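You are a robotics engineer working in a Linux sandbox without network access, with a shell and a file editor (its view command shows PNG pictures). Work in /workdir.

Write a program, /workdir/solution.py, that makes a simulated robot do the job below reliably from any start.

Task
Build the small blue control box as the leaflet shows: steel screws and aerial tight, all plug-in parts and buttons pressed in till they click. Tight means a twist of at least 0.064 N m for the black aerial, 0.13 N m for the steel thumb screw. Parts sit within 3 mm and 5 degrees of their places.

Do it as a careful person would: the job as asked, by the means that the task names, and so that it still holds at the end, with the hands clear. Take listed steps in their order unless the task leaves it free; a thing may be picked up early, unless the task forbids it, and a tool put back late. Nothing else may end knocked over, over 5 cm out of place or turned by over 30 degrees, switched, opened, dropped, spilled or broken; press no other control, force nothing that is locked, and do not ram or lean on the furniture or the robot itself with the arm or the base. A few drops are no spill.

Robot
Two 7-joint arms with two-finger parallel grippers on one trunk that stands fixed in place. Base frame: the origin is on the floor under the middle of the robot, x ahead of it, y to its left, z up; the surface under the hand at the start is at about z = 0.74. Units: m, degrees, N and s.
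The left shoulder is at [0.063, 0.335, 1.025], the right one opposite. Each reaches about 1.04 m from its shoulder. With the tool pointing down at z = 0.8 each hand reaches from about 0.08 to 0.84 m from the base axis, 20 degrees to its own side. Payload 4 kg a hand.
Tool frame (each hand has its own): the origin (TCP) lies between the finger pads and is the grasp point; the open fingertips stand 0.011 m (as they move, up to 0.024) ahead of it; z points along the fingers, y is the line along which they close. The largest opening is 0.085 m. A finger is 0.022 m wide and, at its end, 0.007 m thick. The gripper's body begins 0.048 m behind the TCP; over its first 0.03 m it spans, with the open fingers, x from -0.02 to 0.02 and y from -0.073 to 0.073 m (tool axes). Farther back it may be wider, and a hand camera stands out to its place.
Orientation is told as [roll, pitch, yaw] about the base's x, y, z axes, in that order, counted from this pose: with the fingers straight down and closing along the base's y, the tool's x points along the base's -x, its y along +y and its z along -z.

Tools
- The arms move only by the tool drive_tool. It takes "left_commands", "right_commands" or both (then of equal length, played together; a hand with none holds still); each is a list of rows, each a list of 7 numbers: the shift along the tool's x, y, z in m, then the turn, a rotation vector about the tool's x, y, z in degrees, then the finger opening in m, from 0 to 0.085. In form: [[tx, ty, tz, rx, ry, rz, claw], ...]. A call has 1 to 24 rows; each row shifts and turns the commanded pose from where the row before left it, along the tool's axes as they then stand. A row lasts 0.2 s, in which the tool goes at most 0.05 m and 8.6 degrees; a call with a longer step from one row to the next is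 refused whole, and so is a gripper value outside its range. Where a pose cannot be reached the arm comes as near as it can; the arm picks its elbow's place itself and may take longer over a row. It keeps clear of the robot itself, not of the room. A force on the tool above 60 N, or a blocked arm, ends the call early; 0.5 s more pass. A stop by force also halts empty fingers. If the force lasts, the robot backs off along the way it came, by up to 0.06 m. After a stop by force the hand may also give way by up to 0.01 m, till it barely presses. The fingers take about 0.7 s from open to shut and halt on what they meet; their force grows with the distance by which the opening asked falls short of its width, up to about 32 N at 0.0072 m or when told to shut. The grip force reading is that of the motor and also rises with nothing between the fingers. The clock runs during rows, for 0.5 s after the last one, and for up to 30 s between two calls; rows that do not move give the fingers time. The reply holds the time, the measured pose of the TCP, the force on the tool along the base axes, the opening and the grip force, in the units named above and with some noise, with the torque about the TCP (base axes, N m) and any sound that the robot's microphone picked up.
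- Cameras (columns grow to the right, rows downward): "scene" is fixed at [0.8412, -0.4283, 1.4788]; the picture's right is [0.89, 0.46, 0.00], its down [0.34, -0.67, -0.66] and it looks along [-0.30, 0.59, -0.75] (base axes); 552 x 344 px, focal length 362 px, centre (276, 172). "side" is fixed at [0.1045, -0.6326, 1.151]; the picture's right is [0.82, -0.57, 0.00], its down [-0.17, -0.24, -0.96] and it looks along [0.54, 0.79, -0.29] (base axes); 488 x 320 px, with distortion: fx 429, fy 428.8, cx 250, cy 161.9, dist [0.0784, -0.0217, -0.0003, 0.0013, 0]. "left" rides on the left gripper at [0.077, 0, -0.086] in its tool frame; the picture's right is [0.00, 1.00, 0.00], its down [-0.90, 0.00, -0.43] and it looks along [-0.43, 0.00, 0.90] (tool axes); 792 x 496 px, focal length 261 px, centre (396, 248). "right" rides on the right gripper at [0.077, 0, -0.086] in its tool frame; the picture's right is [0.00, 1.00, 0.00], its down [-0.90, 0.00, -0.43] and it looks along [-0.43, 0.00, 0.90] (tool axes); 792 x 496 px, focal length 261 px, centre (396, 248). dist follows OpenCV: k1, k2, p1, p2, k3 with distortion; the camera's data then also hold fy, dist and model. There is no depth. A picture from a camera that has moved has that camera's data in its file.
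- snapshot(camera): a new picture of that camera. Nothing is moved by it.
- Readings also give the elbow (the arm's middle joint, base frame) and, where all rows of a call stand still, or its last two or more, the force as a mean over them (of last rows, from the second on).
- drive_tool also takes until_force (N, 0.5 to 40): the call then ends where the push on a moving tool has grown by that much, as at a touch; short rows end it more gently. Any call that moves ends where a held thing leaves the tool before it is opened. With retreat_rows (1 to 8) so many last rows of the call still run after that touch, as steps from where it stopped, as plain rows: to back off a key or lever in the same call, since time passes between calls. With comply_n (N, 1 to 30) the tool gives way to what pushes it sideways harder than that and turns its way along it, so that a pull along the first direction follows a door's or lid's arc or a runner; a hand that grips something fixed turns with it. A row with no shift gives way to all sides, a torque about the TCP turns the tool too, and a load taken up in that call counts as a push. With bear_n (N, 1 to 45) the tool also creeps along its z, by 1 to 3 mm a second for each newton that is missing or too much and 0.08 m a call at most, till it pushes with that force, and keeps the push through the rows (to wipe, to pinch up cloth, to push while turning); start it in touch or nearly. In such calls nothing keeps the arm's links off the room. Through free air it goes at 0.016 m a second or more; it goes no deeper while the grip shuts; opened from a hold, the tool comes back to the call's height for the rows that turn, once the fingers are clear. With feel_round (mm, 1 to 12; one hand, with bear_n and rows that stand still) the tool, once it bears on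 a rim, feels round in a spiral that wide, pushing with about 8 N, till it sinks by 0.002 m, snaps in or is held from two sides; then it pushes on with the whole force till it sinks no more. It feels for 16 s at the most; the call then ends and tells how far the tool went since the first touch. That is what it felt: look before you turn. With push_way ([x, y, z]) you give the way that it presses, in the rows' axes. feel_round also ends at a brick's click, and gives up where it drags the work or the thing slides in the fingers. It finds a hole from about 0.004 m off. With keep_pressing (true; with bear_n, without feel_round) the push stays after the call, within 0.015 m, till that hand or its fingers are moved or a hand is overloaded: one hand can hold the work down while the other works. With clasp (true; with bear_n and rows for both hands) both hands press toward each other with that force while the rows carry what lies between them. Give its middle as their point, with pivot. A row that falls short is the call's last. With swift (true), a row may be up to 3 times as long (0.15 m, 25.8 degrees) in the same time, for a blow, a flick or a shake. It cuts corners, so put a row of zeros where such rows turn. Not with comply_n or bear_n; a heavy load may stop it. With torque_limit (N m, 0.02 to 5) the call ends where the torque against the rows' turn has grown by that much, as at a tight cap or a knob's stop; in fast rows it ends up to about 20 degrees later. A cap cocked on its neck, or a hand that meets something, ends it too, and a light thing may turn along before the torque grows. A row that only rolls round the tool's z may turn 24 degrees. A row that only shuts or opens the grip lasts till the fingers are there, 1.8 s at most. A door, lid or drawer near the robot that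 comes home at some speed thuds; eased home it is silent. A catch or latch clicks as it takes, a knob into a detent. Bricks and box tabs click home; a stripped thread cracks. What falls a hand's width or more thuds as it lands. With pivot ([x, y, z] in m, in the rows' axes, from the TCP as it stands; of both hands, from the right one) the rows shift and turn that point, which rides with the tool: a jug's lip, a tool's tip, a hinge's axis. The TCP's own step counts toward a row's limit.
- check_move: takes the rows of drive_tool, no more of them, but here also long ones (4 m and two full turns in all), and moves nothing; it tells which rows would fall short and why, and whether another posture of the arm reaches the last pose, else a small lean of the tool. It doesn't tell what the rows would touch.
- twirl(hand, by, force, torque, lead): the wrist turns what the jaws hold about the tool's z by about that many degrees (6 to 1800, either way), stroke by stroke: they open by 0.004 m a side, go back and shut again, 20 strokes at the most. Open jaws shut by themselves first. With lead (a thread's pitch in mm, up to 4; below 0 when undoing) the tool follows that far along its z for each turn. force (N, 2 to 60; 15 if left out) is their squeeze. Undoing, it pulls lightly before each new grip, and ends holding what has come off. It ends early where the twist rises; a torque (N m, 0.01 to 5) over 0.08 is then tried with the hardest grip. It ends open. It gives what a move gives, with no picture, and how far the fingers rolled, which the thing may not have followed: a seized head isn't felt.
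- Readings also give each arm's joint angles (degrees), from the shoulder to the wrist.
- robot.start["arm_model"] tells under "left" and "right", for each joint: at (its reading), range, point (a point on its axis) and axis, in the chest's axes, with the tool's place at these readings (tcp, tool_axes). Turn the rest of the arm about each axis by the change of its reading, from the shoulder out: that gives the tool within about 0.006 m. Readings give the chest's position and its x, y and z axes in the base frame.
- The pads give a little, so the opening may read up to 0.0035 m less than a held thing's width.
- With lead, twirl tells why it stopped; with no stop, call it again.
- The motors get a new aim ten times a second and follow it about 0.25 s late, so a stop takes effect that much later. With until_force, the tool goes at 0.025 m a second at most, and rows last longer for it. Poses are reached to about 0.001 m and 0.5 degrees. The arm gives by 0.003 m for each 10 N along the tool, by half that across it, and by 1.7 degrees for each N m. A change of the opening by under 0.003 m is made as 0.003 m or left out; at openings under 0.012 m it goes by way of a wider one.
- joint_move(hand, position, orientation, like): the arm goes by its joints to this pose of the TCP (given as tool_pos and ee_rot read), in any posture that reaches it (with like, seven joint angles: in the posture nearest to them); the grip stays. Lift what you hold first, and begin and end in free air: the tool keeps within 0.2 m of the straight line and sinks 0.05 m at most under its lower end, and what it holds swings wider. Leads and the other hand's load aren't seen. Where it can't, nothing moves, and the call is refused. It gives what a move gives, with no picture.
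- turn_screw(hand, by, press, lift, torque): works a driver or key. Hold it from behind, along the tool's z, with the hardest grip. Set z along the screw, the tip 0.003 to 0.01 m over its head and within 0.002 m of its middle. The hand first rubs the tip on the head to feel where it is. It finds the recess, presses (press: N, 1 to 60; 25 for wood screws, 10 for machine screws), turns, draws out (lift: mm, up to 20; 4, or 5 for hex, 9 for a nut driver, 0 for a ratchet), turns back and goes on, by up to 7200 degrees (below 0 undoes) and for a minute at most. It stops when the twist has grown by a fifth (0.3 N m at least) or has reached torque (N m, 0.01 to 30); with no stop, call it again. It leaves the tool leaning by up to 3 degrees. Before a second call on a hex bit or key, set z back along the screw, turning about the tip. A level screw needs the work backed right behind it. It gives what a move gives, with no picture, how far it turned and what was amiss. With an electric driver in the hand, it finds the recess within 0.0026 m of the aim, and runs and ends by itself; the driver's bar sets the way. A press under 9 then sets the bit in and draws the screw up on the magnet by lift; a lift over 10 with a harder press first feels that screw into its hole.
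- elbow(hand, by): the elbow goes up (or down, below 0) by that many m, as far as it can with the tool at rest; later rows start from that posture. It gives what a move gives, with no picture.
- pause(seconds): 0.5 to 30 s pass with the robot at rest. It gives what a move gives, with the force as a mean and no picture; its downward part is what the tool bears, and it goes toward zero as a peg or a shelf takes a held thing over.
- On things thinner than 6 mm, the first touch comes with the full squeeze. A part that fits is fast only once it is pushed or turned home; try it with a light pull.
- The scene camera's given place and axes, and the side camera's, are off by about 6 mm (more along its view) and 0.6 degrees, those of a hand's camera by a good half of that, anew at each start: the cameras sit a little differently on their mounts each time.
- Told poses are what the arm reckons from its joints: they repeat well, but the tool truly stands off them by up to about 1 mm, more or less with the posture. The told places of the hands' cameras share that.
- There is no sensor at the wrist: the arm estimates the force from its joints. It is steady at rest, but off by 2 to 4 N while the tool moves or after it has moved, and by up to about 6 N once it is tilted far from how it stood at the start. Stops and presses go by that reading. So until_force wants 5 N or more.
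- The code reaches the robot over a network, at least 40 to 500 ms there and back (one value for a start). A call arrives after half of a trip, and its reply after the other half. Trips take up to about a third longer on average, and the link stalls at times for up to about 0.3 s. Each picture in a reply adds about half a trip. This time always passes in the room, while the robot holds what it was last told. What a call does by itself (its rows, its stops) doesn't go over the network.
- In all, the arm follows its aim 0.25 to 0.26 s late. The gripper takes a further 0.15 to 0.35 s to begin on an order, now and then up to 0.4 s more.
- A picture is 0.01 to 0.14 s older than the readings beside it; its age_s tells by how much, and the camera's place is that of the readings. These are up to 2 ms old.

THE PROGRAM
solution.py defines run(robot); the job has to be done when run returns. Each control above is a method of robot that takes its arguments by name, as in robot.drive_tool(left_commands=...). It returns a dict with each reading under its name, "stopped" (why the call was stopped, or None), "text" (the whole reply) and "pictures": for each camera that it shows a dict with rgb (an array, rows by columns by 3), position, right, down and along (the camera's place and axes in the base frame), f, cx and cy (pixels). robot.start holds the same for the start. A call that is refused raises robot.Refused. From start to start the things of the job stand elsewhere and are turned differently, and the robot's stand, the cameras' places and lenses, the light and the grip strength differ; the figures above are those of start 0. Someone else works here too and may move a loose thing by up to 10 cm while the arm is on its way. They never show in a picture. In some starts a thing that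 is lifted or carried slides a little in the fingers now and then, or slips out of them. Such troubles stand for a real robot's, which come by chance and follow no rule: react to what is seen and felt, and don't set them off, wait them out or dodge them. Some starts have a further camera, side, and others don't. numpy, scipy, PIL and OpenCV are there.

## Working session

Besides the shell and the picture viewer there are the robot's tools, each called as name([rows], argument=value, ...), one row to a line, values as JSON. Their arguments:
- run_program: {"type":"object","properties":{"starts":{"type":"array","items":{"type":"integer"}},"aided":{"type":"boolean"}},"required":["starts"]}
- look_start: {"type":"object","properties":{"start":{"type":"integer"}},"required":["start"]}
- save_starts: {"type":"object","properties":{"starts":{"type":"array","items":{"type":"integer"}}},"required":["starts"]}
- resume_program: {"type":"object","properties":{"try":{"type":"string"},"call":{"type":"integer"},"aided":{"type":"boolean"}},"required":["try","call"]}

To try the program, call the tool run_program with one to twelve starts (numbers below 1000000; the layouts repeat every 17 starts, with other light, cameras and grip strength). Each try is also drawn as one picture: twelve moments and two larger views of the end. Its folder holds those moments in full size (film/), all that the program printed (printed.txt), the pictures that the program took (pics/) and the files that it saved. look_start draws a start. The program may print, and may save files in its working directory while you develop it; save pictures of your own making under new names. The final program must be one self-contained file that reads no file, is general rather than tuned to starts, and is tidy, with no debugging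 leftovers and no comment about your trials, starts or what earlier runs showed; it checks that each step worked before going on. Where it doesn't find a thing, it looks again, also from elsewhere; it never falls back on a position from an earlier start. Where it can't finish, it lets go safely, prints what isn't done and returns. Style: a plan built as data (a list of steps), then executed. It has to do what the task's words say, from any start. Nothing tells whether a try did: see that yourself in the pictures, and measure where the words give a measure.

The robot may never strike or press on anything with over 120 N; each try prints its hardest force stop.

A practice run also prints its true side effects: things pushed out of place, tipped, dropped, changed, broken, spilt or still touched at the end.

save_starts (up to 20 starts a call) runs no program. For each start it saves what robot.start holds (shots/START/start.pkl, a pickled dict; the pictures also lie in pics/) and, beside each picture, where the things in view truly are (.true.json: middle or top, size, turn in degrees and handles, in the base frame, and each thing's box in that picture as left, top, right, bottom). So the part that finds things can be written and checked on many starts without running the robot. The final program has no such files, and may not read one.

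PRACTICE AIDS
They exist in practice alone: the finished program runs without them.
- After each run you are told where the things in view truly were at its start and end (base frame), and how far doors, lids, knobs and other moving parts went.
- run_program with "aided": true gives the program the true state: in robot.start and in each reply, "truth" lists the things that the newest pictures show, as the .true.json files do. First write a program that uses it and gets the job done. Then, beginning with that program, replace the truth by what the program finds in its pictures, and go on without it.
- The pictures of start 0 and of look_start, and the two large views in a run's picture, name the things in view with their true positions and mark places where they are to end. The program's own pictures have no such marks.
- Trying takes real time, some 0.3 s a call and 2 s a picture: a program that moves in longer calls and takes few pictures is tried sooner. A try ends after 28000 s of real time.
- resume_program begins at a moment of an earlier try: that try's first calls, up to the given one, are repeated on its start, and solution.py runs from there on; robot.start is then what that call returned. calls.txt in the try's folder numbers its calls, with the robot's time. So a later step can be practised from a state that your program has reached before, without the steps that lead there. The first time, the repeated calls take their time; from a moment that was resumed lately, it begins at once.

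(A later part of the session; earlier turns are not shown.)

```bash
cd /workdir && cat src/m_bench.py src/n_plan.py
```

```text
# ---------------------------------------------------------------- knowing the bench and moving over it

PARKS = {'left': hand_pose(250, 290, 1000, 180), 'right': hand_pose(280, -380, 1000, 180)}
LANE = [(400, 0), (490, 20), (600, 20), (710, 20)]
STATIONS = [(side, hand_pose(x, y, 920, 180, lean))
            for side, y, way in [('left', 310, 1), ('left', 110, -1), ('right', -120, 1)] for x, lean in LANE[::way]]
SIDESTEPS = [(0, 0, 0), (-30, -70, -10), (25, -35, 20)]
HUB = np.array([450.0, 60.0])
ROOMY = 18.0


class Bench:
    """Where everything is, how to find it again, and how to move among it."""

    def __init__(self, robot):
        self.arms = {side: Arm(robot, side) for side in ('left', 'right')}
        self.kit = new_kit()
        self.room, self.surveys, self.failures, self.in_doubt = None, 0, 0, True

    @property
    def table(self):
        return ~self.room.beyond if self.room else np.ones(GRID.shape[:2], bool)

    def whim(self, count):
        """Factors on the costs of the choices, so that what failed twice is not tried again the same way."""
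        return 1 + max(0, self.failures - 1) * np.random.default_rng(self.failures).random(count)

    def standing(self, *but):
        """The things whose place is known and that no hand holds."""
        left_out = [*but, *[arm.held for arm in self.arms.values()]]
        return [thing for thing in self.kit.values() if thing.pose is not None and thing not in left_out]

    def seat_of(self, part):
        host = self.kit[part.seat.host]
        return (host.pose if host.fitted or not host.seat else self.seat_of(host)) @ shift(part.seat.at)

    def seats_of(self, part):
        return [self.seat_of(part) @ way for way in part.seat.ways]

    def cloud(self, *but):
        return np.vstack([self.room.clutter] + [thing.points for thing in self.standing(*but)])

    def clearance(self, tool, gap, cloud, load=None):
        """How far the hand at this pose, and a load in it, keep from the room and the cloud; ROOMY at most."""
        least = ROOMY
        for body in [Body(fingers(round(gap)), tool), Body(WRIST, tool)] + ([load] if load else []):
            hull = place(body.pose, body.shape.edge_points)
            if body is not load and hull[:, 2].min() < TABLE + 1.5:
                return -1.0
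            near = cloud[np.all((cloud > hull.min(0) - ROOMY) & (cloud < hull.max(0) + ROOMY), 1)]
            least = min(least, self.room.gap_to(hull).min(), body.gap_to(near).min(initial=ROOMY))
        return least

    def path_is_clear(self, arm, postures):
        legs = [np.linspace(a, b, 2 + int(np.abs(b - a).max() / 2)) for a, b in zip(postures, postures[1:])]
        tools, joints, _ = arm.chain.forward(np.vstack(legs))
        cloud = self.cloud()

        def clearance(tool):
            load = arm.held and Body(arm.held.shape, tool @ arm.load)
            return self.clearance(tool, max(arm.gap, arm.width * bool(arm.held)), cloud, load)

        margin = min(clearance(tools[0]), clearance(tools[-1])) - 2
        return joints[:, 3:6, 1].max() < max(self.room.wall - 45, joints[0, 3, 1] + 1) and all(
            clearance(tool) >= margin for tool in tools)

    def travel(self, arm, goal):
        """Bring the hand to the goal along the lowest clear way, with the other arm out of it."""
        for other in self.arms.values():
            if other is not arm and goal is not PARKS[arm.side] and other.goal is not PARKS[other.side]:
                self.travel(other, PARKS[other.side])
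        ways = sorted(product((0, 100, 125, 150, 180, 220), (0, 0.15, 0.4, 0.8)), key=lambda way: way[0] + 300 * way[1])
        for height, pull in ways:
            detours = [shift(pull * (HUB - end[:2, 3]), max(0, TABLE + height - end[2, 3])) for end in (arm.goal, goal)]
            poses = [detour @ end for detour, end in zip(detours, (arm.goal, goal)) if detour[:3, 3].any()] + [goal]
            postures, reached = arm.chain.solve(poses)
            if reached.all() and (not self.room or self.path_is_clear(arm, [arm.reading('joint angles'), *postures])):
                for pose, posture in zip(poses, postures):
                    arm.swing(pose, posture)
                return
        raise NoWay(f'the {arm.side} arm has no clear way')

    def look_from(self, arm, station):
        if station is not arm.goal:
            self.travel(arm, station)
        if not arm.held and arm.opening < OPEN:
            arm.set_opening(OPEN)
        return arm.look()

    def stances(self, thing):
        """The ways in which the thing may be lying, and where."""
        if thing.fitted:
            return [(shift(0, 0, TABLE + (thing.seat.at[2] if thing.seat else 0)), LEVEL, self.table)]
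        free = self.table & ~footprint([other for other in self.standing(thing) if other.name != 'rest'])
        stances = [(shift(0, 0, TABLE), LEVEL, free)]
        if thing.perch:
            support, height = self.kit[thing.perch[0]], thing.perch[1]
            if support.name == 'rest':
                stances += [(shift(0, 0, TABLE + height), LEVEL, free), (shift(0, 0, TABLE + height / 2), LOOSE, free)]
            elif support.pose is not None:
                stances.append((shift(0, 0, TABLE + height), LEVEL, footprint([support])))
        return stances

    def spot(self, thing, views, others):
        """Search the views for the thing and note its pose. Tells whether it is there."""
        score, body = search(thing.shape, self.stances(thing), views, others, self.table)
        found = score >= (0.28 if thing.shape.size > 80 else 0.45)
        if found:
            self.note(thing, body.pose)
        return found

    def note(self, thing, pose):
        """Note the thing's pose; what has been built moves as one."""
        for other in self.standing(thing) if thing.fitted else ():
            if other.fitted:
                other.pose = pose @ inverse(thing.pose) @ other.pose
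        thing.pose = pose

    def survey(self):
        """Look the table over, each time from other places, and find the room and every thing."""
        aside = shift(SIDESTEPS[self.surveys % len(SIDESTEPS)])
        self.surveys += 1
        views = []
        for side, station in STATIONS:
            try:
                views.append(self.look_from(self.arms[side], aside @ station))
            except NoWay:
                continue
        self.take_stock(views)
        self.in_doubt = False

    def take_stock(self, views):
        built = [thing for thing in self.standing() if thing.fitted]
        held = [arm.held for arm in self.arms.values()]
        loose = [thing for thing in self.kit.values() if not thing.fitted and thing not in held]
        for thing in loose:
            thing.pose = None
        for thing in [thing for thing in built if thing.name in ('box', 'lid')][-1:]:
            if not self.spot(thing, views, []):
                raise Lost(f'the {thing.name} is not to be seen')
        for thing in [thing for thing in loose if thing.shape.size > 50]:
            self.spot(thing, views, self.standing())
        self.room = self.room or Room(views, self.standing())
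        for thing in [thing for thing in loose if thing.pose is None]:
            self.spot(thing, views, self.standing())
        self.room.note_clutter(views, self.standing())


# ---------------------------------------------------------------- choosing grips and places

HOVER = 60.0
SPARE = 10.0
STEEPEST = 58.0


@dataclass
class Move:
    """An arm holds a thing with its tool at the grasp, a pose in the thing's frame, and takes it to the target."""
    arm: Arm
    thing: Thing
    grip: Grip
    grasp: np.ndarray
    wrist: float
    cost: float
    target: np.ndarray = None

    @property
    def opening(self):
        return self.grip.width + SPARE

    @property
    def hover(self):
        """A height from which the fingers are clear of the thing."""
        tips = place(self.thing.pose @ self.grasp, fingertip(self.grip.width) * Z)
        return max(HOVER, self.thing.points[:, 2].max() - tips[2] + 20)

    @property
    def plain(self):
        return self.grasp[2, 2] < -0.999


def grasps(thing, plain):
    """Grips, grasps and their costs. The plain ones come straight from above and use the middle of the pads."""
    leans, slides, shorts = ([0], [0], [0]) if plain else (range(-180, 180, 10), (-7, 0, 7), (0, 2.5, 5))
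    for (rank, grip), lean in product(enumerate(thing.grips), leans):
        for way in grip.ways:
            hand = shift(grip.centre) @ way @ DOWN @ turn(Y, lean)
            for slide, short in product(slides, shorts):
                pads = shift(slide, 0, grip.depth - short - fingertip(grip.width))
                yield grip, hand @ pads, 2 * rank + 0.8 * short + abs(slide) / 7


def toppled(thing):
    return turns(X, thing.lies, -thing.lies) + turns(Y, thing.lies, -thing.lies)


def lying(thing, stance):
    """The thing turned to this stance and resting on the table, its middle over the origin."""
    body = Body(thing.shape, stance)
    return shift(-body.middle[:2], TABLE - body.points[:, 2].min()) @ stance


class Planner:
    """Finds the ways to take hold of a thing and to put it somewhere."""

    def __init__(self, bench, thing):
        self.bench, self.thing = bench, thing
        self.cloud = bench.cloud(thing)
        self.known = {}

    def room_for(self, tool, gap):
        """The hand's clearance on its way down to this pose."""
        key = tool.round(3).tobytes(), gap
            least = ROOMY
            for height, opening in [(0, gap), (15, gap), (35, gap), (HOVER, OPEN)]:
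                if least > 0:
                    least = min(least, self.bench.clearance(raised(tool, height), opening, self.cloud))
            self.known[key] = least

    def rate(self, arm, tools, gaps, wrist):
        """The cost of working at each tool pose, infinite where it cannot be done, and the wrist's angle there."""
        costs, wrists = np.full((2, len(tools)), np.inf)
        tilts = angle(tools[:, :3, 2], -Z)
        chosen = np.flatnonzero((tilts < STEEPEST) & (np.abs(tools[:, 2, 1]) < 0.6))
        if len(chosen):
            postures, reached = arm.chain.solve(np.vstack([tools[chosen], raised(tools[chosen], HOVER + 20)]))
            for k, posture, both in zip(chosen, postures, reached.reshape(2, -1).all(0)):
                room = self.room_for(tools[k], gaps[k]) if both else 0
                if room > 0.6:
                    wrists[k] = posture[6]
                    strain = abs(posture[6] - wrist) / 90 + abs(posture[6]) / 180 + 30 / posture[3]
                    costs[k] = 12 / room + strain + (tilts[k] / 20) ** 2 + 15 * abs(tools[k, 2, 1])
        return costs * self.bench.whim(len(costs)), wrists

    def picks(self, source, plain):
        """The moves that take hold of the thing at the source pose, the cheapest first."""
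        own = Body(self.thing.shape, np.eye(4)).points
        options = [(grip, grasp, cost) for grip, grasp, cost in grasps(self.thing, plain)
                   if angle((source @ grasp)[:3, 2], -Z) < STEEPEST]
        tools = np.reshape([source @ grasp for _, grasp, _ in options], (-1, 4, 4))
        moves = []
        for arm in self.bench.arms.values():
            costs, wrists = self.rate(arm, tools, [grip.width + SPARE for grip, _, _ in options], 0)
            moves += [Move(arm, self.thing, grip, grasp, wrist, cost + extra)
                      for (grip, grasp, cost), extra, wrist in zip(options, costs, wrists)
                      if extra < np.inf and (plain or Body(fingers(round(grip.width + SPARE)), grasp).gap_to(own).min() > 1)]
        return sorted(moves, key=lambda move: move.cost)

    def best(self, picks, targets):
        """The cheapest of the first few ways from one of the picks to one of the targets, or None."""
        moves = []
        for move in picks:
            costs, _ = self.rate(move.arm, np.array(targets) @ move.grasp, [move.opening] * len(targets), move.wrist)
            if costs.min() < np.inf:
                moves.append(replace(move, cost=move.cost + costs.min(), target=targets[costs.argmin()]))
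            if len(moves) == 12:
                break
        return min(moves, key=lambda move: move.cost, default=None)

    def to_seat(self, source, plain=False):
        """The move from the source pose straight to the thing's seat, or None."""
        seats = self.bench.seats_of(self.thing)
        move = self.best(self.picks(source, True), seats)
        if plain or move and move.cost < 14:
            return move
        return self.best(self.picks(source, False), seats) or move

    def free_poses(self, stances, spare):
        """For each bare spot of the table, from the middle outward: the poses in which the thing has room there."""
        taken = footprint(self.bench.standing(self.thing)) | ~self.bench.table
        taken[cells_of(self.bench.room.clutter)] = True
        elbow_room = CELL * ndimage.distance_transform_edt(np.pad(~taken, 1))[1:-1, 1:-1]
        spots = GRID[::6, ::6][elbow_room[::6, ::6] > spare]
        for spot in spots[np.argsort(np.linalg.norm(spots[:, :2] - HUB, axis=1))]:
            poses = [shift(spot[:2], 0) @ yaw @ lying(self.thing, stance) for yaw in ANY_YAW[::2] for stance in stances]
            yield [pose for pose in poses if on_grid(elbow_room, place(pose, self.thing.shape.edge_points)).min() > spare]

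    def to_table(self, suits=lambda pose: True, stances=AS_DRAWN, spare=20):
        """A move that puts the thing on a free spot that suits, or None."""
        for plain in (True, False):
            picks = self.picks(self.thing.pose, plain)
            groups = filter(None, ([pose for pose in poses if suits(pose)] for poses in self.free_poses(stances, spare)))
            for targets in islice(groups, 0, 12 * bool(picks), 3):
                move = self.best(picks, targets)
                if move:
                    return move
        return None
```

```bash
cd /workdir && cat src/p_job.py src/z_main.py tools/tail_log.py tools/build.py tools/ed.py tools/dry.py tools/kv.py
```

```text
# ---------------------------------------------------------------- handling

SEEN = 0.35
GLARE = 0.5
WIDE = (9, 6, 4, 2.5, 2, 1.5)


class Builder(Bench):
    """Takes the parts and fits them, checking each action by sight, touch and sound."""

    def __init__(self, robot):
        super().__init__(robot)
        self.move = None

    @property
    def holding(self):
        return bool(self.move and self.move.arm.held)

    def measure(self, thing, view, load=None):
        """Fit the thing to a close view, in which it has to be about where it was taken to be."""
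        slack = LEVEL if thing.pose[2, 2] > 0.999 else LOOSE * 0.2
        guesses = quarter_turns(thing) if thing.name == 'tile' else [thing]
        score, body = best_of(guesses, [view], self.standing(thing) + [load] * bool(load), slack, WIDE, GLARE)
        if score < SEEN:
            raise Lost(f'the {thing.name} is not where it was')
        self.note(thing, body.pose)

    def reach_for(self, move):
        """Measure the thing from above and bring the open fingers down round it."""
        arm, thing, hover = move.arm, move.thing, move.hover
        self.measure(thing, self.look_from(arm, raised(thing.pose @ move.grasp, hover)))
        tool = thing.pose @ move.grasp
        if np.linalg.norm(rotation(inverse(arm.goal) @ tool)) > 20:
            raise Trouble(f'the {thing.name} is turned another way')
        arm.set_opening(move.opening)
        arm.drive(raised(tool, hover), rest=1)
        if arm.lower(tool, pace=5, force=8) > 2:
            raise Lost(f'the fingers met something beside the {thing.name}')
        arm.load, self.move = inverse(move.grasp), move

    def take(self, move):
        arm, thing, width = move.arm, move.thing, move.grip.width
        self.reach_for(move)
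        arm.set_opening(0)
        if not width - min(4, width / 2) < arm.gap < width + 2.5:
            arm.set_opening(max(arm.gap, width) + SPARE)
            raise Lost(f'the fingers did not close on the {thing.name}')
        arm.held, arm.width = thing, width
        arm.rise(HOVER)

    def regard_load(self, view):
        """Measure the held thing in the fingers. It was taken a little off centre, or it has slid down since."""
        arm = self.move.arm
        before = Body(arm.held.shape, view.hand.pose @ arm.load)
        score, load = best_of([before], [view], [], np.array([1, 1, 0.2, 0, 0, 1]), leniency=GLARE)
        if score < 0.5 or np.linalg.norm(load.middle - before.middle) > 1.6:
            guesses = [Body(before.shape, raised(before.pose, -drop)) for drop in (0, 3, 6, 10)]
            other, slid = best_of(guesses, [view], [], np.array([0.3, 0.3, 3, 1, 1, 1]), leniency=GLARE)
            load = slid if other > score - 0.05 else load
        arm.load = inverse(view.hand.pose) @ load.pose
        return load

    def let_go(self, pose):
        """Leave the thing between the fingers at this pose and draw back."""
        move = self.move
        move.arm.held, move.thing.pose = None, pose
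        move.arm.set_opening(move.opening)
        move.arm.rise(move.hover)

    def put(self, target):
        """Set the held thing down on the table."""
        arm = self.move.arm
        self.regard_load(self.look_from(arm, raised(target @ self.move.grasp, HOVER)))
        tool = target @ inverse(arm.load)
        if (arm.lower(raised(tool, 8), pace=5, force=8) or arm.lower(raised(tool, -1.5), pace=1, force=6)) > 12:
            raise Lost('the spot on the table is not free')
        self.let_go(target)

    def set_aside(self):
        """Put down what is held, upright if that can be done."""
        move = replace(self.move, wrist=self.move.arm.reading('joint angles')[6])
        planner = Planner(self, move.thing)
        for stances in (AS_DRAWN, toppled(move.thing)):
            for targets in islice(filter(None, planner.free_poses(stances, 25)), 40):
                way = planner.best([move], targets)
                if way:
                    return self.put(way.target)
        raise NoWay(f'there is no place to put the {move.thing.name} down')

    def fetch(self, part):
        """Take the part so that it can go to its seat; by way of the table if it has to be turned or handed on."""
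        for _ in range(4):
            if part.pose is None:
                raise Lost(f'the {part.name} is not to be seen')
            planner = Planner(self, part)
            move = planner.to_seat(part.pose)
            if move:
                return self.take(move)
            move = (planner.to_table(lambda pose: planner.to_seat(pose, plain=True))
                    or planner.to_table(stances=toppled(part), spare=60))
            if not move:
                break
            self.take(move)
            self.put(move.target)
        raise NoWay(f'no hand can bring the {part.name} to its seat')

    def regard(self, host):
        """Measure the load, and its host if the load leaves enough of that in sight. Tells whether it does."""
        view = self.move.arm.look()
        load = self.regard_load(view)
        in_sight = view.sees(host.points, [load]).mean() > 0.3
        if in_sight:
            self.measure(host, view, load)
        return in_sight

    def insert(self, part):
        """Bring the part into the mouth of its seat, and keep hold of it. Returns the seat."""
        self.fetch(part)
        arm, host, rim = self.move.arm, self.kit[part.seat.host], part.seat.rim
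        way = inverse(self.seat_of(part)) @ self.move.target
        for back in (0, 60, 110) if part.name != 'lid' else (110, 60, 0):
            tool = raised(self.move.target @ self.move.grasp, HOVER)
            with suppress(NoWay):
                self.travel(arm, shift(-back * unit(tool[:3, 0] * (X + Y))) @ tool)
                if self.regard(host):
                    break
        for height, pace in [(HOVER, 20), (rim + 8, 8)]:
            arm.drive(raised(self.seat_of(part) @ way, height) @ inverse(arm.load), pace)
        self.regard(host)
        seat = self.seat_of(part) @ way
        arm.drive(raised(seat, rim + 4) @ inverse(arm.load), pace=4, rest=1)
        arm.clicked = False
        arm.lower(raised(seat, -1.5) @ inverse(arm.load), pace=1, force=6)
        if self.height_over(seat) > (rim + part.seat.meets) / 2:
            arm.press(9, feel_round=3)
        return seat

    def height_over(self, seat):
        arm = self.move.arm
        return (arm.pose @ arm.load)[2, 3] - seat[2, 3]

    def confirm(self, part):
        """Look whether the part sits in its seat."""
        view = self.look_from(self.move.arm, self.move.arm.goal)
        part.fitted = True
        self.measure(part if part.name == 'lid' else self.kit[part.seat.host], view)
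        score, body = best_of([part], [view], self.standing(part), np.array([0.5, 0.5, 3, 2, 2, 2]), leniency=GLARE)
        if score < SEEN or np.linalg.norm(body.middle - part.middle) > 2:
            part.fitted = False
            raise Lost(f'the {part.name} does not sit in its place')

    def can_work_at(self, pose):
        """Whether, with the box at this pose, an upright hand can reach each seat and turn freely over the threads."""
        move = pose @ inverse(self.kit['box'].pose)
        for part in self.kit.values():
            if part.seat:
                spot = (move @ self.seat_of(part))[:3, 3]
                tools = [hand_pose(*spot[:2], spot[2] + z, yaw) for z in (30, 120) for yaw in (180, 90)]
                sweep = spot + (105 if part.shape in (SCREW, AERIAL) else 60) * Drum.spokes(1, 1, 16) + 105 * Z
                if self.room.gap_to(sweep).min() < 3 or not any(
                        arm.chain.solve(tools)[1].all() for arm in self.arms.values()):
                    return False
        return True

    # The steps of the plan.

    def set_out(self, box):
        if box.pose is None:
            raise Lost('the box is not to be seen')
        if not self.can_work_at(box.pose):
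            move = Planner(self, box).to_table(self.can_work_at)
            if not move:
                raise NoWay('the box cannot be brought within reach')
            self.take(move)
            self.put(move.target)
            self.measure(box, self.look_from(move.arm, move.arm.goal))
        box.fitted = True

    def lay_in(self, part):
        self.let_go(self.insert(part))
        self.confirm(part)

    def snap_in(self, part, force):
        seat = self.insert(part)
        arm = self.move.arm
        home = arm.clicked or arm.press(force)
        self.let_go(seat)
        if not home:
            self.push_home(part)
        self.confirm(part)

    def push_home(self, part):
        """Press on the part's top with the tips of the shut fingers."""
        arm = self.move.arm
        top = place(part.pose, part.shape.high * Z)
        tool = hand_pose(*top[:2], top[2] + fingertip(0), heading(arm.goal @ DOWN))
        self.travel(arm, raised(tool, 40))
        arm.set_opening(0)
        arm.drive(raised(tool, part.seat.rim + 3), pace=8)
        arm.lower(raised(tool, -1), pace=1, force=6)
        arm.press(36)
        arm.rise(40)

    def screw_in(self, part, tight, firm):
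        seat = self.insert(part)
        if not self.move.plain:
            self.let_go(raised(seat, part.seat.meets))
            self.reach_for(Planner(self, part).picks(part.pose, True)[0])
        arm = self.move.arm
        height = (seat @ self.move.grasp)[2, 3] + 1.5

        def twirl(degrees, torque):
            if not arm.held:
                arm.drive(hand_pose(*arm.goal[:2, 3], height, heading(arm.goal @ DOWN)), pace=3)
            return arm.twirl(degrees, torque)

        done = any(twirl(850, 0.045) for _ in range(6)) and any(twirl(50, tight) for _ in range(3))
        if done:
            twirl(30, firm)
        self.let_go(seat)
        if not done:
            raise Trouble(f'the {part.name} did not come tight')
        self.confirm(part)

    def back_off(self):
        """Lift any hand that is down among the things, and empty it."""
        for arm in self.arms.values():
            arm.rise(max(0, TABLE + 125 - arm.goal[2, 3]))
        if self.holding:
            self.set_aside()

    def carry_out(self, action, name, *efforts):
        """Try a step until it works. Tells whether it did."""
        for self.failures in range(6):
            try:
                if self.in_doubt:
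                    self.back_off()
                    self.survey()
                action(self, self.kit[name], *efforts)
                return True
            except Trouble as trouble:
                print(f'{name}: {trouble}')
                self.in_doubt = True
        return False

    def withdraw(self):
        self.back_off()
        for side, arm in self.arms.items():
            self.travel(arm, PARKS[side])


# ---------------------------------------------------------------- the job

PLAN = [
    (Builder.set_out, 'box'),
    (Builder.lay_in, 'board'),
    (Builder.snap_in, 'relay', 22),
    (Builder.snap_in, 'card', 16),
    (Builder.snap_in, 'battery', 20),
    (Builder.lay_in, 'lid'),
    (Builder.screw_in, 'first screw', 0.145, 0.19),
    (Builder.screw_in, 'second screw', 0.145, 0.19),
    (Builder.snap_in, 'tile', 18),
    (Builder.snap_in, 'green button', 16),
    (Builder.snap_in, 'white button', 16),
    (Builder.snap_in, 'black button', 16),
    (Builder.snap_in, 'mushroom', 16),
    (Builder.screw_in, 'aerial', 0.085, 0.11),
]


def run(robot):
    builder = Builder(robot)
    for index, step in enumerate(PLAN):
        if not builder.carry_out(*step):
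            print('Not done:', ', '.join(step[1] for step in PLAN[index:]))
            break
    builder.withdraw()
import pickle,time,traceback,re
_N={'blue control box':'box','circuit board':'board','blue box lid':'lid','orange relay':'relay','radio card':'card','battery pack':'battery','steel thumb screw':'screw','marker tile':'tile','green run button':'green button','white home button':'white button','black grip button':'black button','red stop mushroom':'mushroom','black aerial':'aerial','board rest':'rest','small parts holder':'holder'}
_L=open('log.txt','w');_G=dict(truth=[],n=0,t=0,views=0,best=None)
def _log(*a): print(f"[{_G['n']} {_G['t']:.0f}]",*a,file=_L,flush=True)
def _r(v,k=1): return '('+' '.join(f'{x:.{k}f}' for x in np.ravel(v))+')'
def _true(name,body):
    k='screw' if 'screw' in name else name
    c=[x for x in _G['truth'] if _N.get(x['name'])==k]
    if not c: return 'no truth'
    x=min(c,key=lambda x:np.linalg.norm(np.array(x['centre'])*1e3-body.middle))
    per={'box':360,'lid':360,'board':360,'tile':360,'holder':180,'rest':180,'battery':180,'relay':180,'card':180}.get(k)
    dy=0 if not per else (heading(body.pose)-x['yaw']+per/2)%per-per/2
    return f"err{_r([*(body.middle[:2]-np.array(x['centre'][:2])*1e3),body.points[:,2].min()-x['foot_top_z'][0]*1e3,dy])} tilt {x.get('tilt')}"
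class _R:
    def __init__(s,r): s.r=r;s.start=r.start;s.Refused=r.Refused
    def __getattr__(s,k):
        f=getattr(s.r,k)
        def g(**kw):
            try: o=f(**kw)
            except s.r.Refused as e: _log('REFUSED',k,e);raise
            _G['n']+=1;_G['t']=o.get('t',_G['t'])
            t=o.get('truth');t=t['things'] if isinstance(t,dict) else t
            if t and k=='snapshot': _G['truth']=t
            if k=='snapshot': _G['pic']=dict(o['pictures'][kw['camera']])
            side='left' if 'left_commands' in kw or kw.get('hand')=='left' else 'right'
            extra=[l for l in o['text'].splitlines() if not re.match(r'(t|left_\w+|right_\w+|left_joint angles|right_joint angles|chest \w+):',l) and l.strip() and 'picture' not in l.lower() and 'mean force' not in l and 'joints allow' not in l]
            extra=[re.sub(r'; the commanded pose.*| \((left|right) hand\)|the force on the tool changed by as much as was asked','',l) for l in extra]
            if k=='twirl' or 'bear_n' in kw or o['stopped'] or any('heard' in l for l in extra):
                _log('   ',k,{a:b for a,b in kw.items() if 'commands' not in a and a not in('push_way','hand','like','position','orientation','lead','force')},'z %.1f gap %.1f'%(o[side+'_tool_pos'][2]*1e3,o[side+'_finger_gap']*1e3),'F',_r(o[side+'_force']),'|',' / '.join(extra)[:260])
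            return o
        return g
_best=best_of
def best_of(*a,**k):
    o=_best(*a,**k);_G['best']=o;return o
_look=Arm.look
def _lk(s):
    v=_look(s);v.pic=_G['pic'];v.n=_G['n'];v.truth=_G['truth'];v.gap=round(float(s.width if s.held else s.gap));_G['view']=v;return v
Arm.look=_lk
def _keep(v,b,tag):
    pickle.dump(dict(pic={k:(cv2.imencode('.png',x)[1] if k=='rgb' else x) for k,x in v.pic.items()},pose=v.pose,tool=v.hand.pose,gap=v.gap,truth=v.truth,kit={n:(t.pose,t.fitted) for n,t in b.kit.items()},held=[(a.held.name,a.load) for a in b.arms.values() if a.held]),open(f'v{v.n:03d}_{tag}.pkl','wb'))
def _wrap(name,before=None,after=None):
    f=getattr(Builder,name)
    def g(s,*a,**k):
        if before: before(s,*a,**k)
        try: o=f(s,*a,**k)
        except Trouble as e:
            if name in('measure','confirm','take','insert','travel'): _log('TROUBLE in',name,e,'score %.2f'%(_G['best'][0] if _G['best'] else 0))
            raise
        if after: after(s,o,*a,**k)
        return o
    setattr(Builder,name,g)
_wrap('measure',lambda s,t,v,*a,**k:_keep(v,s,t.name.split()[0]),lambda s,o,t,v,*a,**k:_log('  measure',t.name,'%.2f'%_G['best'][0],_true(t.name,t)))
_wrap('carry_out',lambda s,a,n,*e:_log('STEP',n))
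_wrap('take',lambda s,m:_log(' take',m.thing.name,m.arm.side,'w',m.grip.width,'lean %.0f'%angle(m.grasp[:3,2],-Z),'at',_r(m.thing.middle,0),'cost %.1f'%m.cost),lambda s,o,m:_log('  gap %.1f'%m.arm.gap))
def _lu(s,o,*a,**k):
    a=s.move.arm;b=Body(a.held.shape,_G['view'].hand.pose@a.load);d=s.move.grasp@a.load
    _log('  load',_r(d[:3,3]),_r(rotation(d)),'gap %.1f'%a.gap,'%.2f'%likeness(b,[_G['view']],[],.5),_true(a.held.name,b))
_wrap('regard_load',None,_lu)
_wrap('insert',None,lambda s,o,p:_log('  inserted, height %.1f'%s.height_over(o)))
_wrap('let_go',lambda s,p:_log('  let go, height %.1f'%s.height_over(p)))
_wrap('confirm',None,lambda s,o,p,*a:_log('  confirm %.2f'%_G['best'][0],_r(_G['best'][1].middle-p.middle),_true(p.name,p)))
_wrap('travel')
def _ts(s,o,views):
    _log('stock: missing',[n for n,t in s.kit.items() if t.pose is None])
    pickle.dump((s.room.__dict__,{n:t.pose for n,t in s.kit.items()}),open(f'bench{s.surveys}.pkl','wb'))
_wrap('take_stock',lambda s,views:[_keep(v,s,f'survey{s.surveys}') for v in views],_ts)
_run=run
def run(robot):
    t=time.time()
    try: _run(_R(robot))
    except Exception: _log(traceback.format_exc());raise
    finally: _log('END real %.0f cpu %.0f'%(time.time()-t,time.process_time()))
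import glob,sys
src=''.join(open(f).read() for f in sorted(glob.glob('/workdir/src/*.py')))
if len(sys.argv)>1: src+='\n'+open(sys.argv[1]).read()
open('/workdir/solution.py','w').write(src); compile(src,'solution.py','exec'); print(src.count('\n'),'lines')
def sub(f,a,b):
    f='/workdir/'+f;s=open(f).read(); assert a in s,(f,a); open(f,'w').write(s.replace(a,b))
"""offline plan check from true layouts: needs data/bench*.pkl"""
import sys; sys.path.insert(0,'/workdir/tools')
from dv import *
S=load()
class R: pass
for s in map(int,sys.argv[1:]):
    t0=time.time();r=R();r.start=pickle.load(open(f'shots/{s}/start.pkl','rb'));b=S.Builder(r)
    rd,poses=pickle.load(open(f'data/bench{s}.pkl','rb'));b.room=S.Room.__new__(S.Room);b.room.__dict__=rd
    for n,p in poses.items(): b.kit[n].pose=p
    out=[]
    def desc(m): return f"{m.arm.side[0]}{m.thing.grips.index(m.grip)}" + (f"/{S.angle(m.grasp[:3,2],-S.Z):.0f}" if m.grasp[2,2]>-.999 else '')+f"c{m.cost:.0f}"
    box=b.kit['box']
    if not b.can_work_at(box.pose):
        m=S.Planner(b,box).to_table(b.can_work_at);out.append('BOX '+(desc(m)+str(m.target[:2,3].round()) if m else 'NONE'))
        if m: box.pose=m.target
    box.fitted=True
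    for st in S.PLAN[1:]:
        p=b.kit[st[1]]
        if p.pose is None: out.append(p.name+' missing');p.pose=b.seat_of(p);p.fitted=True;continue
        pl=S.Planner(b,p);m=pl.to_seat(p.pose);t=p.name[:4]+':'
        if not m:
            m=pl.to_table(lambda q:pl.to_seat(q,True));t+='STAGE '+(desc(m)+str(m.target[:2,3].round()) if m else 'NONE')
            if m: p.pose=m.target;m=pl.to_seat(p.pose)
        out.append(t+(desc(m) if m else 'NONE'));p.pose=m.target if m else b.seat_of(p);p.fitted=True
    print(s,' '.join(out),f'{time.time()-t0:.0f}s',flush=True)
"""kept views: python3 tools/kv.py out zoom size file:thing ..."""
import sys; sys.path.insert(0,'/workdir/tools')
from dv import *
def kept(S,f):
    d=pickle.load(open(f,'rb'));p=dict(d['pic']);p['rgb']=cv2.imdecode(p['rgb'],1)
    v=S.View(p,d['pose'],S.Body(S.fingers(d['gap']),d['tool']));v.rgb=p['rgb'];kit=S.new_kit()
    for n,(T,ft) in d['kit'].items(): kit[n].pose=T;kit[n].fitted=ft
    for n,l in d['held']: kit[n].pose=d['tool']@l
    return d,v,kit
if __name__=='__main__':
    S=load();ims=[]
    for a in sys.argv[4:]:
        f,n=a.split(':');d,v,kit=kept(S,glob.glob(f'/workdir/runs/{f}*.pkl')[0]);t=[x for k,x in kit.items() if k.startswith(n)][0]
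        oth=[x for x in kit.values() if x is not t and x.pose is not None];b=S.fit(t,[v],oth,S.LEVEL,(9,6,4,2.5,2,1.5))
        e=v.edges(b,oth,2);c=v.colours(b,oth)
        print(a,'%.2f edges %.2f colours %.2f'%(S.likeness(b,[v],oth),(e[3]*np.exp(-(e[2]/1.1)**2)).mean(),c[0]@c[1]/c[0].sum()),b.middle-t.middle)
        ims.append(draw(S,v,b,oth,zoom=float(sys.argv[2]),size=int(sys.argv[3])))
    k=max(1,1500//int(sys.argv[3]));ims+=[ims[0]*0]*(-len(ims)%k if len(ims)>k else 0)
    cv2.imwrite(f'/workdir/view/{sys.argv[1]}.png',np.vstack([np.hstack(ims[i:i+k]) for i in range(0,len(ims),k)]))
```

```bash
cd /workdir && python3 tools/build.py tools/tail_log.py && cat tools/dv.py tools/dev.py tools/stock2.py tools/mont.py
```

```text
1558 lines
import sys; sys.path.insert(0,'/workdir/tools')
from dev import *
import cv2
def shapes(S): return dict(box=S.BOX,board=S.BOARD,lid=S.LID,relay=S.RELAY,card=S.CARD,battery=S.BATTERY,screw=S.SCREW,tile=S.TILE,green=S.button('green'),white=S.button('white'),black=S.button('black'),mushroom=S.MUSHROOM,aerial=S.AERIAL,rest=S.REST,holder=S.HOLDER)
def told(S,p):
    C=np.eye(4);C[:3,:3]=S.Rotation.from_matrix(np.array([p['right'],p['down'],p['along']]).T).as_matrix();C[:3,3]=np.array(p['position'])*1e3;return C
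def views(S,s):
    d=pickle.load(open(f'/workdir/data/s{s}.pkl','rb'));st=pickle.load(open(f'/workdir/shots/{s}/start.pkl','rb'))
    cal={h:S.calibrate(st['pictures'][h]) for h in('left','right')};V=[]
    for p in d['views']:
        T=told(S,p)@S.inverse(S.MOUNT);T[:3,3]=np.array(p['tool'])*1e3
        V.append(S.View(p,T@cal[p['side']],S.Body(S.fingers(85),T)));V[-1].rgb=p['rgb']
    return d,V,cal
def draw(S,v,body,others=(),zoom=3,size=240):
    pts=v.edges(body,others,2)[0];c=v.project(body.middle)
    A=np.array([[zoom,0,size/2-c[0]*zoom],[0,zoom,size/2-c[1]*zoom]]);im=cv2.warpAffine(np.ascontiguousarray((255*np.clip(v.image,0,1)**.8).astype(np.uint8)[:,:,::-1]),A,(size,size),flags=cv2.INTER_CUBIC)
    for u in v.project(pts)@A[:,:2].T+A[:,2]: cv2.circle(im,(int(u[0]*8),int(u[1]*8)),7,(0,0,255),-1,cv2.LINE_AA,3)
    return im
import sys,pickle,glob,os,time,json
def load(*parts):
    src=''.join(open(f).read() for f in sorted(glob.glob('/workdir/src/*.py')) if not parts or os.path.basename(f)[0] in parts)
    import types; m=types.ModuleType('S'); sys.modules['S']=m; open('/tmp/S_all.py','w').write(src); exec(compile(src,'/tmp/S_all.py','exec'),m.__dict__); return m
import numpy as np
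np.set_printoptions(suppress=True,precision=2,linewidth=200)
NAMES={'blue control box':'box','circuit board':'board','blue box lid':'lid','orange relay':'relay','radio card':'card','battery pack':'battery','steel thumb screw':'screw','marker tile':'tile','green run button':'green','white home button':'white','black grip button':'black','red stop mushroom':'mushroom','black aerial':'aerial','board rest':'rest','small parts holder':'holder'}
def true_pose(S,x):
    n=NAMES[x['name']];c=np.array(x['centre'])*1e3;T=S.shift(c[0],c[1],x['foot_top_z'][0]*1e3)@S.turn(S.Z,x['yaw'])
    if n=='holder': T[2,3]=740
    return n,T
import sys; sys.path.insert(0,'/workdir/tools')
from dv import *
S=load('a','b','c','d','e','f','g','k','l','m')
class R: pass
PER={'box':360,'lid':360,'board':360,'tile':360,'holder':180,'rest':180,'battery':180,'relay':180,'card':180}
for s in map(int,sys.argv[1:]):
    t0=time.time();d=pickle.load(open(sorted(glob.glob(f'runs/*_start{s}/survey.pkl'))[-1],'rb'));r=R();r.start=d['start']
    V=[S.View(v['pic'],v['pose'],S.Body(S.fingers(85),v['tool'])) for v in d['views']]
    b=S.Bench(r);b.take_stock(V);txt=[]
    B=[true_pose(S,x)+(x,) for x in d['truth'] if x['name'] in NAMES]
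    es=[]
    for n,t in b.kit.items():
        if t.pose is None:
            sc,x=S.search(t.shape,b.stances(t),V,b.standing(),b.table);txt.append(n+f' NONE {sc:.2f}');continue
        k='screw' if 'screw' in n else n.split()[0]
        e,T,x=min([(np.linalg.norm(t.middle[:2]-np.array(x['centre'][:2])*1e3),T,x) for m,T,x in B if m==k],key=lambda a:a[0])
        per=PER.get(k);es.append(e)
        dy=0 if not per else (S.heading(t.pose)-x['yaw']+per/2)%per-per/2
        oth=b.standing(t);sc=S.likeness(t,S.best_views(t,V,oth),oth)
        if e>2.5 or abs(dy)>3 or sc<.58: txt.append(f'{n} {sc:.2f} {e:.0f},{dy:.0f}')
    t1=time.time()-t0
    for n in('first screw','black button','white button','tile','green button','aerial','relay','card','battery','mushroom','board'):
        t=S.replace(b.kit[n]);sc,x=S.search(t.shape,b.stances(t),V,b.standing(),b.table)
        if sc>.3: txt.append(f'x{n[:5]} {sc:.2f}'+(f'{x.middle.round()}' if sc>.36 else ''))
    print(s,' '.join(txt),'wall',b.room.wall,f'med {np.median(es):.1f} {t1:.0f}s',flush=True)
    h=np.zeros(S.GRID.shape[:2]);c=((b.room.clutter-S.GRID[0,0])/[4,4,1]).round().astype(int);np.maximum.at(h,(c[:,0],c[:,1]),c[:,2]+6)
    im=np.dstack([b.room.beyond*90+(b.room.to_leaflet==0)*100,S.footprint(b.standing())*120,(h>0)*60+h*2.4]).astype(np.uint8)[::-1,::-1]
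    cv2.imwrite(f'/tmp/room{s}.png',cv2.resize(im,None,fx=1.2,fy=1.2,interpolation=0));pickle.dump((b.room.__dict__,{n:t.pose for n,t in b.kit.items()}),open(f'data/bench{s}.pkl','wb'))
import sys,pickle,numpy as np,cv2
# usage: mont.py out cols scale x0,y0,x1,y1 files...
out,cols,sc=sys.argv[1],int(sys.argv[2]),float(sys.argv[3]); x0,y0,x1,y1=map(int,sys.argv[4].split(','))
import os
ims=[]
for f in sys.argv[5:]:
    im=pickle.load(open(f,'rb'))['rgb'][:,:,::-1] if f.endswith('.pkl') else cv2.imread(f)
    im=im[y0:y1,x0:x1]
    g=float(os.environ.get('G',1))
    if g!=1: im=(255*(im/255.)**g).astype(np.uint8)
    if os.environ.get('ROT'): im=im[::-1,::-1]
    im=cv2.resize(np.ascontiguousarray(im),None,fx=sc,fy=sc,interpolation=cv2.INTER_CUBIC if sc>1 else cv2.INTER_AREA)
    cv2.putText(im,'/'.join(f.split('/')[-3::2])[:-4],(3,12),0,0.4,(0,255,255),1)
    ims.append(im)
h=max(i.shape[0] for i in ims);w=max(i.shape[1] for i in ims)
W=np.zeros((h*((len(ims)+cols-1)//cols),w*cols,3),np.uint8)
for i,im in enumerate(ims): W[h*(i//cols):h*(i//cols)+im.shape[0],w*(i%cols):w*(i%cols)+im.shape[1]]=im
cv2.imwrite(out,W)
```

run_program(starts=[17,19,26,31], aided=true)

```text
start 17: the program ran to its end; ended at 1381 s after 580 calls; force stops 0; side effects: none; picture: runs/025_start17/film.png
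truly, at the start (base frame, m): blue control box middle [0.6, 0.059, 0.762], turned -88.0 degrees; circuit board middle [0.435, 0.255, 0.75], turned 138.0 degrees; blue box lid middle [0.622, -0.136, 0.756], turned -91.0 degrees; orange relay middle [0.408, 0.013, 0.753], turned -117.0 degrees; radio card middle [0.694, 0.285, 0.759], turned -95.0 degrees; battery pack middle [0.455, 0.112, 0.754], turned -77.0 degrees; steel thumb screw middle [0.522, 0.33, 0.752], turned -149.0 degrees; steel thumb screw middle [0.633, 0.369, 0.752], turned 15.0 degrees; marker tile middle [0.737, 0.082, 0.747], turned -90.0 degrees; green run button middle [0.515, -0.066, 0.747], turned -106.0 degrees; white home button middle [0.695, -0.023, 0.747], turned -151.0 degrees; black grip button middle [0.459, 0.172, 0.747], turned -23.0 degrees; red stop mushroom middle [0.495, 0.016, 0.754], turned -73.0 degrees; black aerial middle [0.729, 0.199, 0.791], turned -95.0 degrees; board rest middle [0.53, 0.225, 0.746], turned -90.0 degrees; brass pinion middle [0.525, -0.345, 0.75], turned -90.0 degrees
truly, at the end (base frame, m): blue control box middle [0.599, 0.063, 0.762], turned -87.0 degrees; circuit board middle [0.596, 0.047, 0.762], turned -87.0 degrees; blue box lid middle [0.599, 0.062, 0.794], turned -87.0 degrees; orange relay middle [0.589, 0.021, 0.77], turned -87.0 degrees; radio card middle [0.621, 0.052, 0.769], turned -87.0 degrees; battery pack middle [0.603, 0.115, 0.76], turned -87.0 degrees; steel thumb screw middle [0.552, 0.13, 0.79], turned 160.0 degrees; steel thumb screw middle [0.646, -0.004, 0.79], turned 6.0 degrees; marker tile middle [0.617, 0.026, 0.796], turned -88.0 degrees; green run button middle [0.57, 0.093, 0.8], turned -89.0 degrees; white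 home button middle [0.572, 0.049, 0.8], turned -133.0 degrees; black grip button middle [0.574, 0.005, 0.8], turned -37.0 degrees; red stop mushroom middle [0.617, 0.067, 0.816], turned -71.0 degrees; black aerial middle [0.632, 0.124, 0.829], turned -88.0 degrees; gripper motor middle [0.525, -0.42, 0.764], turned -82.0 degrees; brass pinion middle [0.525, -0.345, 0.75], turned -90.0 degrees
aerial: the aerial does not sit in its place
aerial: the aerial is not to be seen
aerial: the aerial is not to be seen
aerial: the aerial is not to be seen
aerial: the aerial is not to be seen
aerial: the aerial is not to be seen
Not done: aerial

start 19: the program ran to its end; ended at 1225 s after 378 calls; force stops 0; side effects: none; picture: runs/025_start19/film.png
truly, at the start (base frame, m): blue control box middle [0.674, 0.165, 0.762], turned -94.0 degrees; circuit board middle [0.513, 0.162, 0.75], turned -65.0 degrees; blue box lid middle [0.711, -0.026, 0.756], turned -80.0 degrees; orange relay middle [0.523, 0.263, 0.753], turned -112.0 degrees; radio card middle [0.733, 0.379, 0.759], turned -101.0 degrees; battery pack middle [0.794, 0.165, 0.754], turned -26.0 degrees; steel thumb screw middle [0.582, 0.471, 0.752], turned -127.0 degrees; steel thumb screw middle [0.554, 0.388, 0.752], turned -83.0 degrees; marker tile middle [0.609, -0.123, 0.747], turned -133.0 degrees; green run button middle [0.555, -0.013, 0.747], turned 30.0 degrees; white home button middle [0.786, 0.221, 0.747], turned 98.0 degrees; black grip button middle [0.767, -0.165, 0.747], turned -34.0 degrees; red stop mushroom middle [0.475, -0.127, 0.754], turned -11.0 degrees; black aerial middle [0.759, 0.29, 0.791], turned -101.0 degrees; board rest middle [0.58, 0.325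, 0.746], turned -90.0 degrees; brass pinion middle [0.575, -0.245, 0.75], turned -90.0 degrees
truly, at the end (base frame, m): blue control box middle [0.672, 0.167, 0.762], turned -95.0 degrees; circuit board middle [0.666, 0.151, 0.762], turned -96.0 degrees; blue box lid middle [0.672, 0.167, 0.794], turned -96.0 degrees; orange relay middle [0.656, 0.127, 0.77], turned -96.0 degrees; battery pack middle [0.683, 0.218, 0.76], turned 84.0 degrees; steel thumb screw middle [0.635, 0.24, 0.79], turned -174.0 degrees; steel thumb screw middle [0.709, 0.094, 0.79], turned -149.0 degrees; marker tile middle [0.684, 0.128, 0.796], turned -96.0 degrees; green run button middle [0.647, 0.201, 0.8], turned 54.0 degrees; white home button middle [0.643, 0.158, 0.8], turned 93.0 degrees; black grip button middle [0.638, 0.114, 0.8], turned -9.0 degrees; red stop mushroom middle [0.69, 0.169, 0.816], turned 15.0 degrees; black aerial middle [0.714, 0.223, 0.829], turned -104.0 degrees; marker plate middle [0.545, -0.402, 0.774], turned -90.0 degrees; marker plate holder middle [0.545, -0.402, 0.747], turned -90.0 degrees; gripper motor middle [0.575, -0.32, 0.764], turned -82.0 degrees

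start 26: the program ran to its end; ended at 1272 s after 475 calls; force stops 0; side effects: none; picture: runs/025_start26/film.png
truly, at the start (base frame, m): blue control box middle [0.567, 0.075, 0.762], turned -174.0 degrees; circuit board middle [0.729, 0.008, 0.75], turned 14.0 degrees; blue box lid middle [0.675, -0.161, 0.756], turned -101.0 degrees; orange relay middle [0.464, 0.181, 0.753], turned -16.0 degrees; radio card middle [0.692, 0.243, 0.759], turned -87.0 degrees; battery pack middle [0.607, 0.341, 0.754], turned 3.0 degrees; steel thumb screw middle [0.683, 0.096, 0.752], turned 27.0 degrees; steel thumb screw middle [0.642, 0.191, 0.752], turned -90.0 degrees; marker tile middle [0.417, 0.053, 0.747], turned 134.0 degrees; green run button middle [0.731, 0.108, 0.747], turned -128.0 degrees; white home button middle [0.488, -0.096, 0.747], turned -161.0 degrees; black grip button middle [0.506, -0.169, 0.747], turned 37.0 degrees; red stop mushroom middle [0.562, -0.149, 0.754], turned -5.0 degrees; black aerial middle [0.739, 0.163, 0.791], turned -87.0 degrees; brass pinion middle [0.525, -0.345, 0.75], turned -90.0 degrees; toothed jaw middle [0.601, -0.357, 0.773], turned -85.0 degrees
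truly, at the end (base frame, m): blue control box middle [0.566, 0.07, 0.762], turned -177.0 degrees; circuit board middle [0.55, 0.073, 0.762], turned -177.0 degrees; blue box lid middle [0.566, 0.07, 0.794], turned -177.0 degrees; orange relay middle [0.524, 0.079, 0.77], turned 3.0 degrees; radio card middle [0.555, 0.048, 0.769], turned -176.0 degrees; battery pack middle [0.618, 0.067, 0.76], turned 3.0 degrees; steel thumb screw middle [0.632, 0.118, 0.79], turned 2.0 degrees; steel thumb screw middle [0.5, 0.022, 0.79], turned -87.0 degrees; marker tile middle [0.53, 0.052, 0.796], turned -176.0 degrees; green run button middle [0.596, 0.1, 0.8], turned -124.0 degrees; white home button middle [0.552, 0.097, 0.8], turned -143.0 degrees; black grip button middle [0.508, 0.094, 0.8], turned 70.0 degrees; red stop mushroom middle [0.571, 0.052, 0.816], turned 17.0 degrees; black aerial middle [0.628, 0.038, 0.829], turned -91.0 degrees; marker plate middle [0.495, -0.502, 0.774], turned -90.0 degrees; gripper motor middle [0.525, -0.42, 0.764], turned -82.0 degrees
relay: the relay is not where it was
lid: the lid slipped out of the fingers

start 31: the program ran to its end; ended at 1354 s after 588 calls; force stops 0; side effects: none; picture: runs/025_start31/film.png
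truly, at the start (base frame, m): blue control box middle [0.643, 0.199, 0.762], turned 176.0 degrees; circuit board middle [0.369, 0.211, 0.75], turned 161.0 degrees; blue box lid middle [0.72, -0.118, 0.756], turned 98.0 degrees; orange relay middle [0.529, 0.381, 0.753], turned 73.0 degrees; radio card middle [0.713, 0.412, 0.759], turned -120.0 degrees; battery pack middle [0.493, 0.132, 0.754], turned -130.0 degrees; steel thumb screw middle [0.806, 0.303, 0.752], turned -64.0 degrees; steel thumb screw middle [0.589, 0.449, 0.752], turned 129.0 degrees; marker tile middle [0.452, 0.043, 0.747], turned 82.0 degrees; green run button middle [0.494, -0.003, 0.747], turned -105.0 degrees; white home button middle [0.624, 0.068, 0.747], turned -114.0 degrees; black grip button middle [0.522, -0.118, 0.747], turned 102.0 degrees; red stop mushroom middle [0.593, 0.011, 0.754], turned 117.0 degrees; black aerial middle [0.707, 0.32, 0.791], turned -120.0 degrees; board rest middle [0.456, 0.203, 0.746], turned -92.0 degrees; small parts holder middle [0.716, 0.378, 0.751], turned -120.0 degrees
truly, at the end (base frame, m): blue control box middle [0.644, 0.2, 0.762], turned 174.0 degrees; circuit board middle [0.629, 0.206, 0.762], turned 174.0 degrees; blue box lid middle [0.644, 0.2, 0.794], turned 173.0 degrees; orange relay middle [0.605, 0.217, 0.77], turned -6.0 degrees; battery pack middle [0.695, 0.188, 0.76], turned 174.0 degrees; steel thumb screw middle [0.57, 0.164, 0.79], turned -99.0 degrees; steel thumb screw middle [0.717, 0.236, 0.79], turned 76.0 degrees; marker tile middle [0.605, 0.188, 0.796], turned 173.0 degrees; green run button middle [0.679, 0.224, 0.8], turned -82.0 degrees; white home button middle [0.635, 0.229, 0.8], turned -106.0 degrees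; black grip button middle [0.592, 0.234, 0.8], turned 140.0 degrees; red stop mushroom middle [0.646, 0.182, 0.816], turned 126.0 degrees; black aerial middle [0.785, 0.119, 0.746], turned 151.0 degrees; board rest middle [0.456, 0.203, 0.746], turned -92.0 degrees; marker plate middle [0.545, -0.402, 0.774], turned -90.0 degrees; marker plate holder middle [0.545, -0.402, 0.747], turned -90.0 degrees
aerial: the aerial did not come tight
aerial: the aerial is not to be seen
aerial: the aerial is not to be seen
aerial: the aerial is not to be seen
aerial: the aerial is not to be seen
aerial: the aerial is not to be seen
Not done: aerial
```

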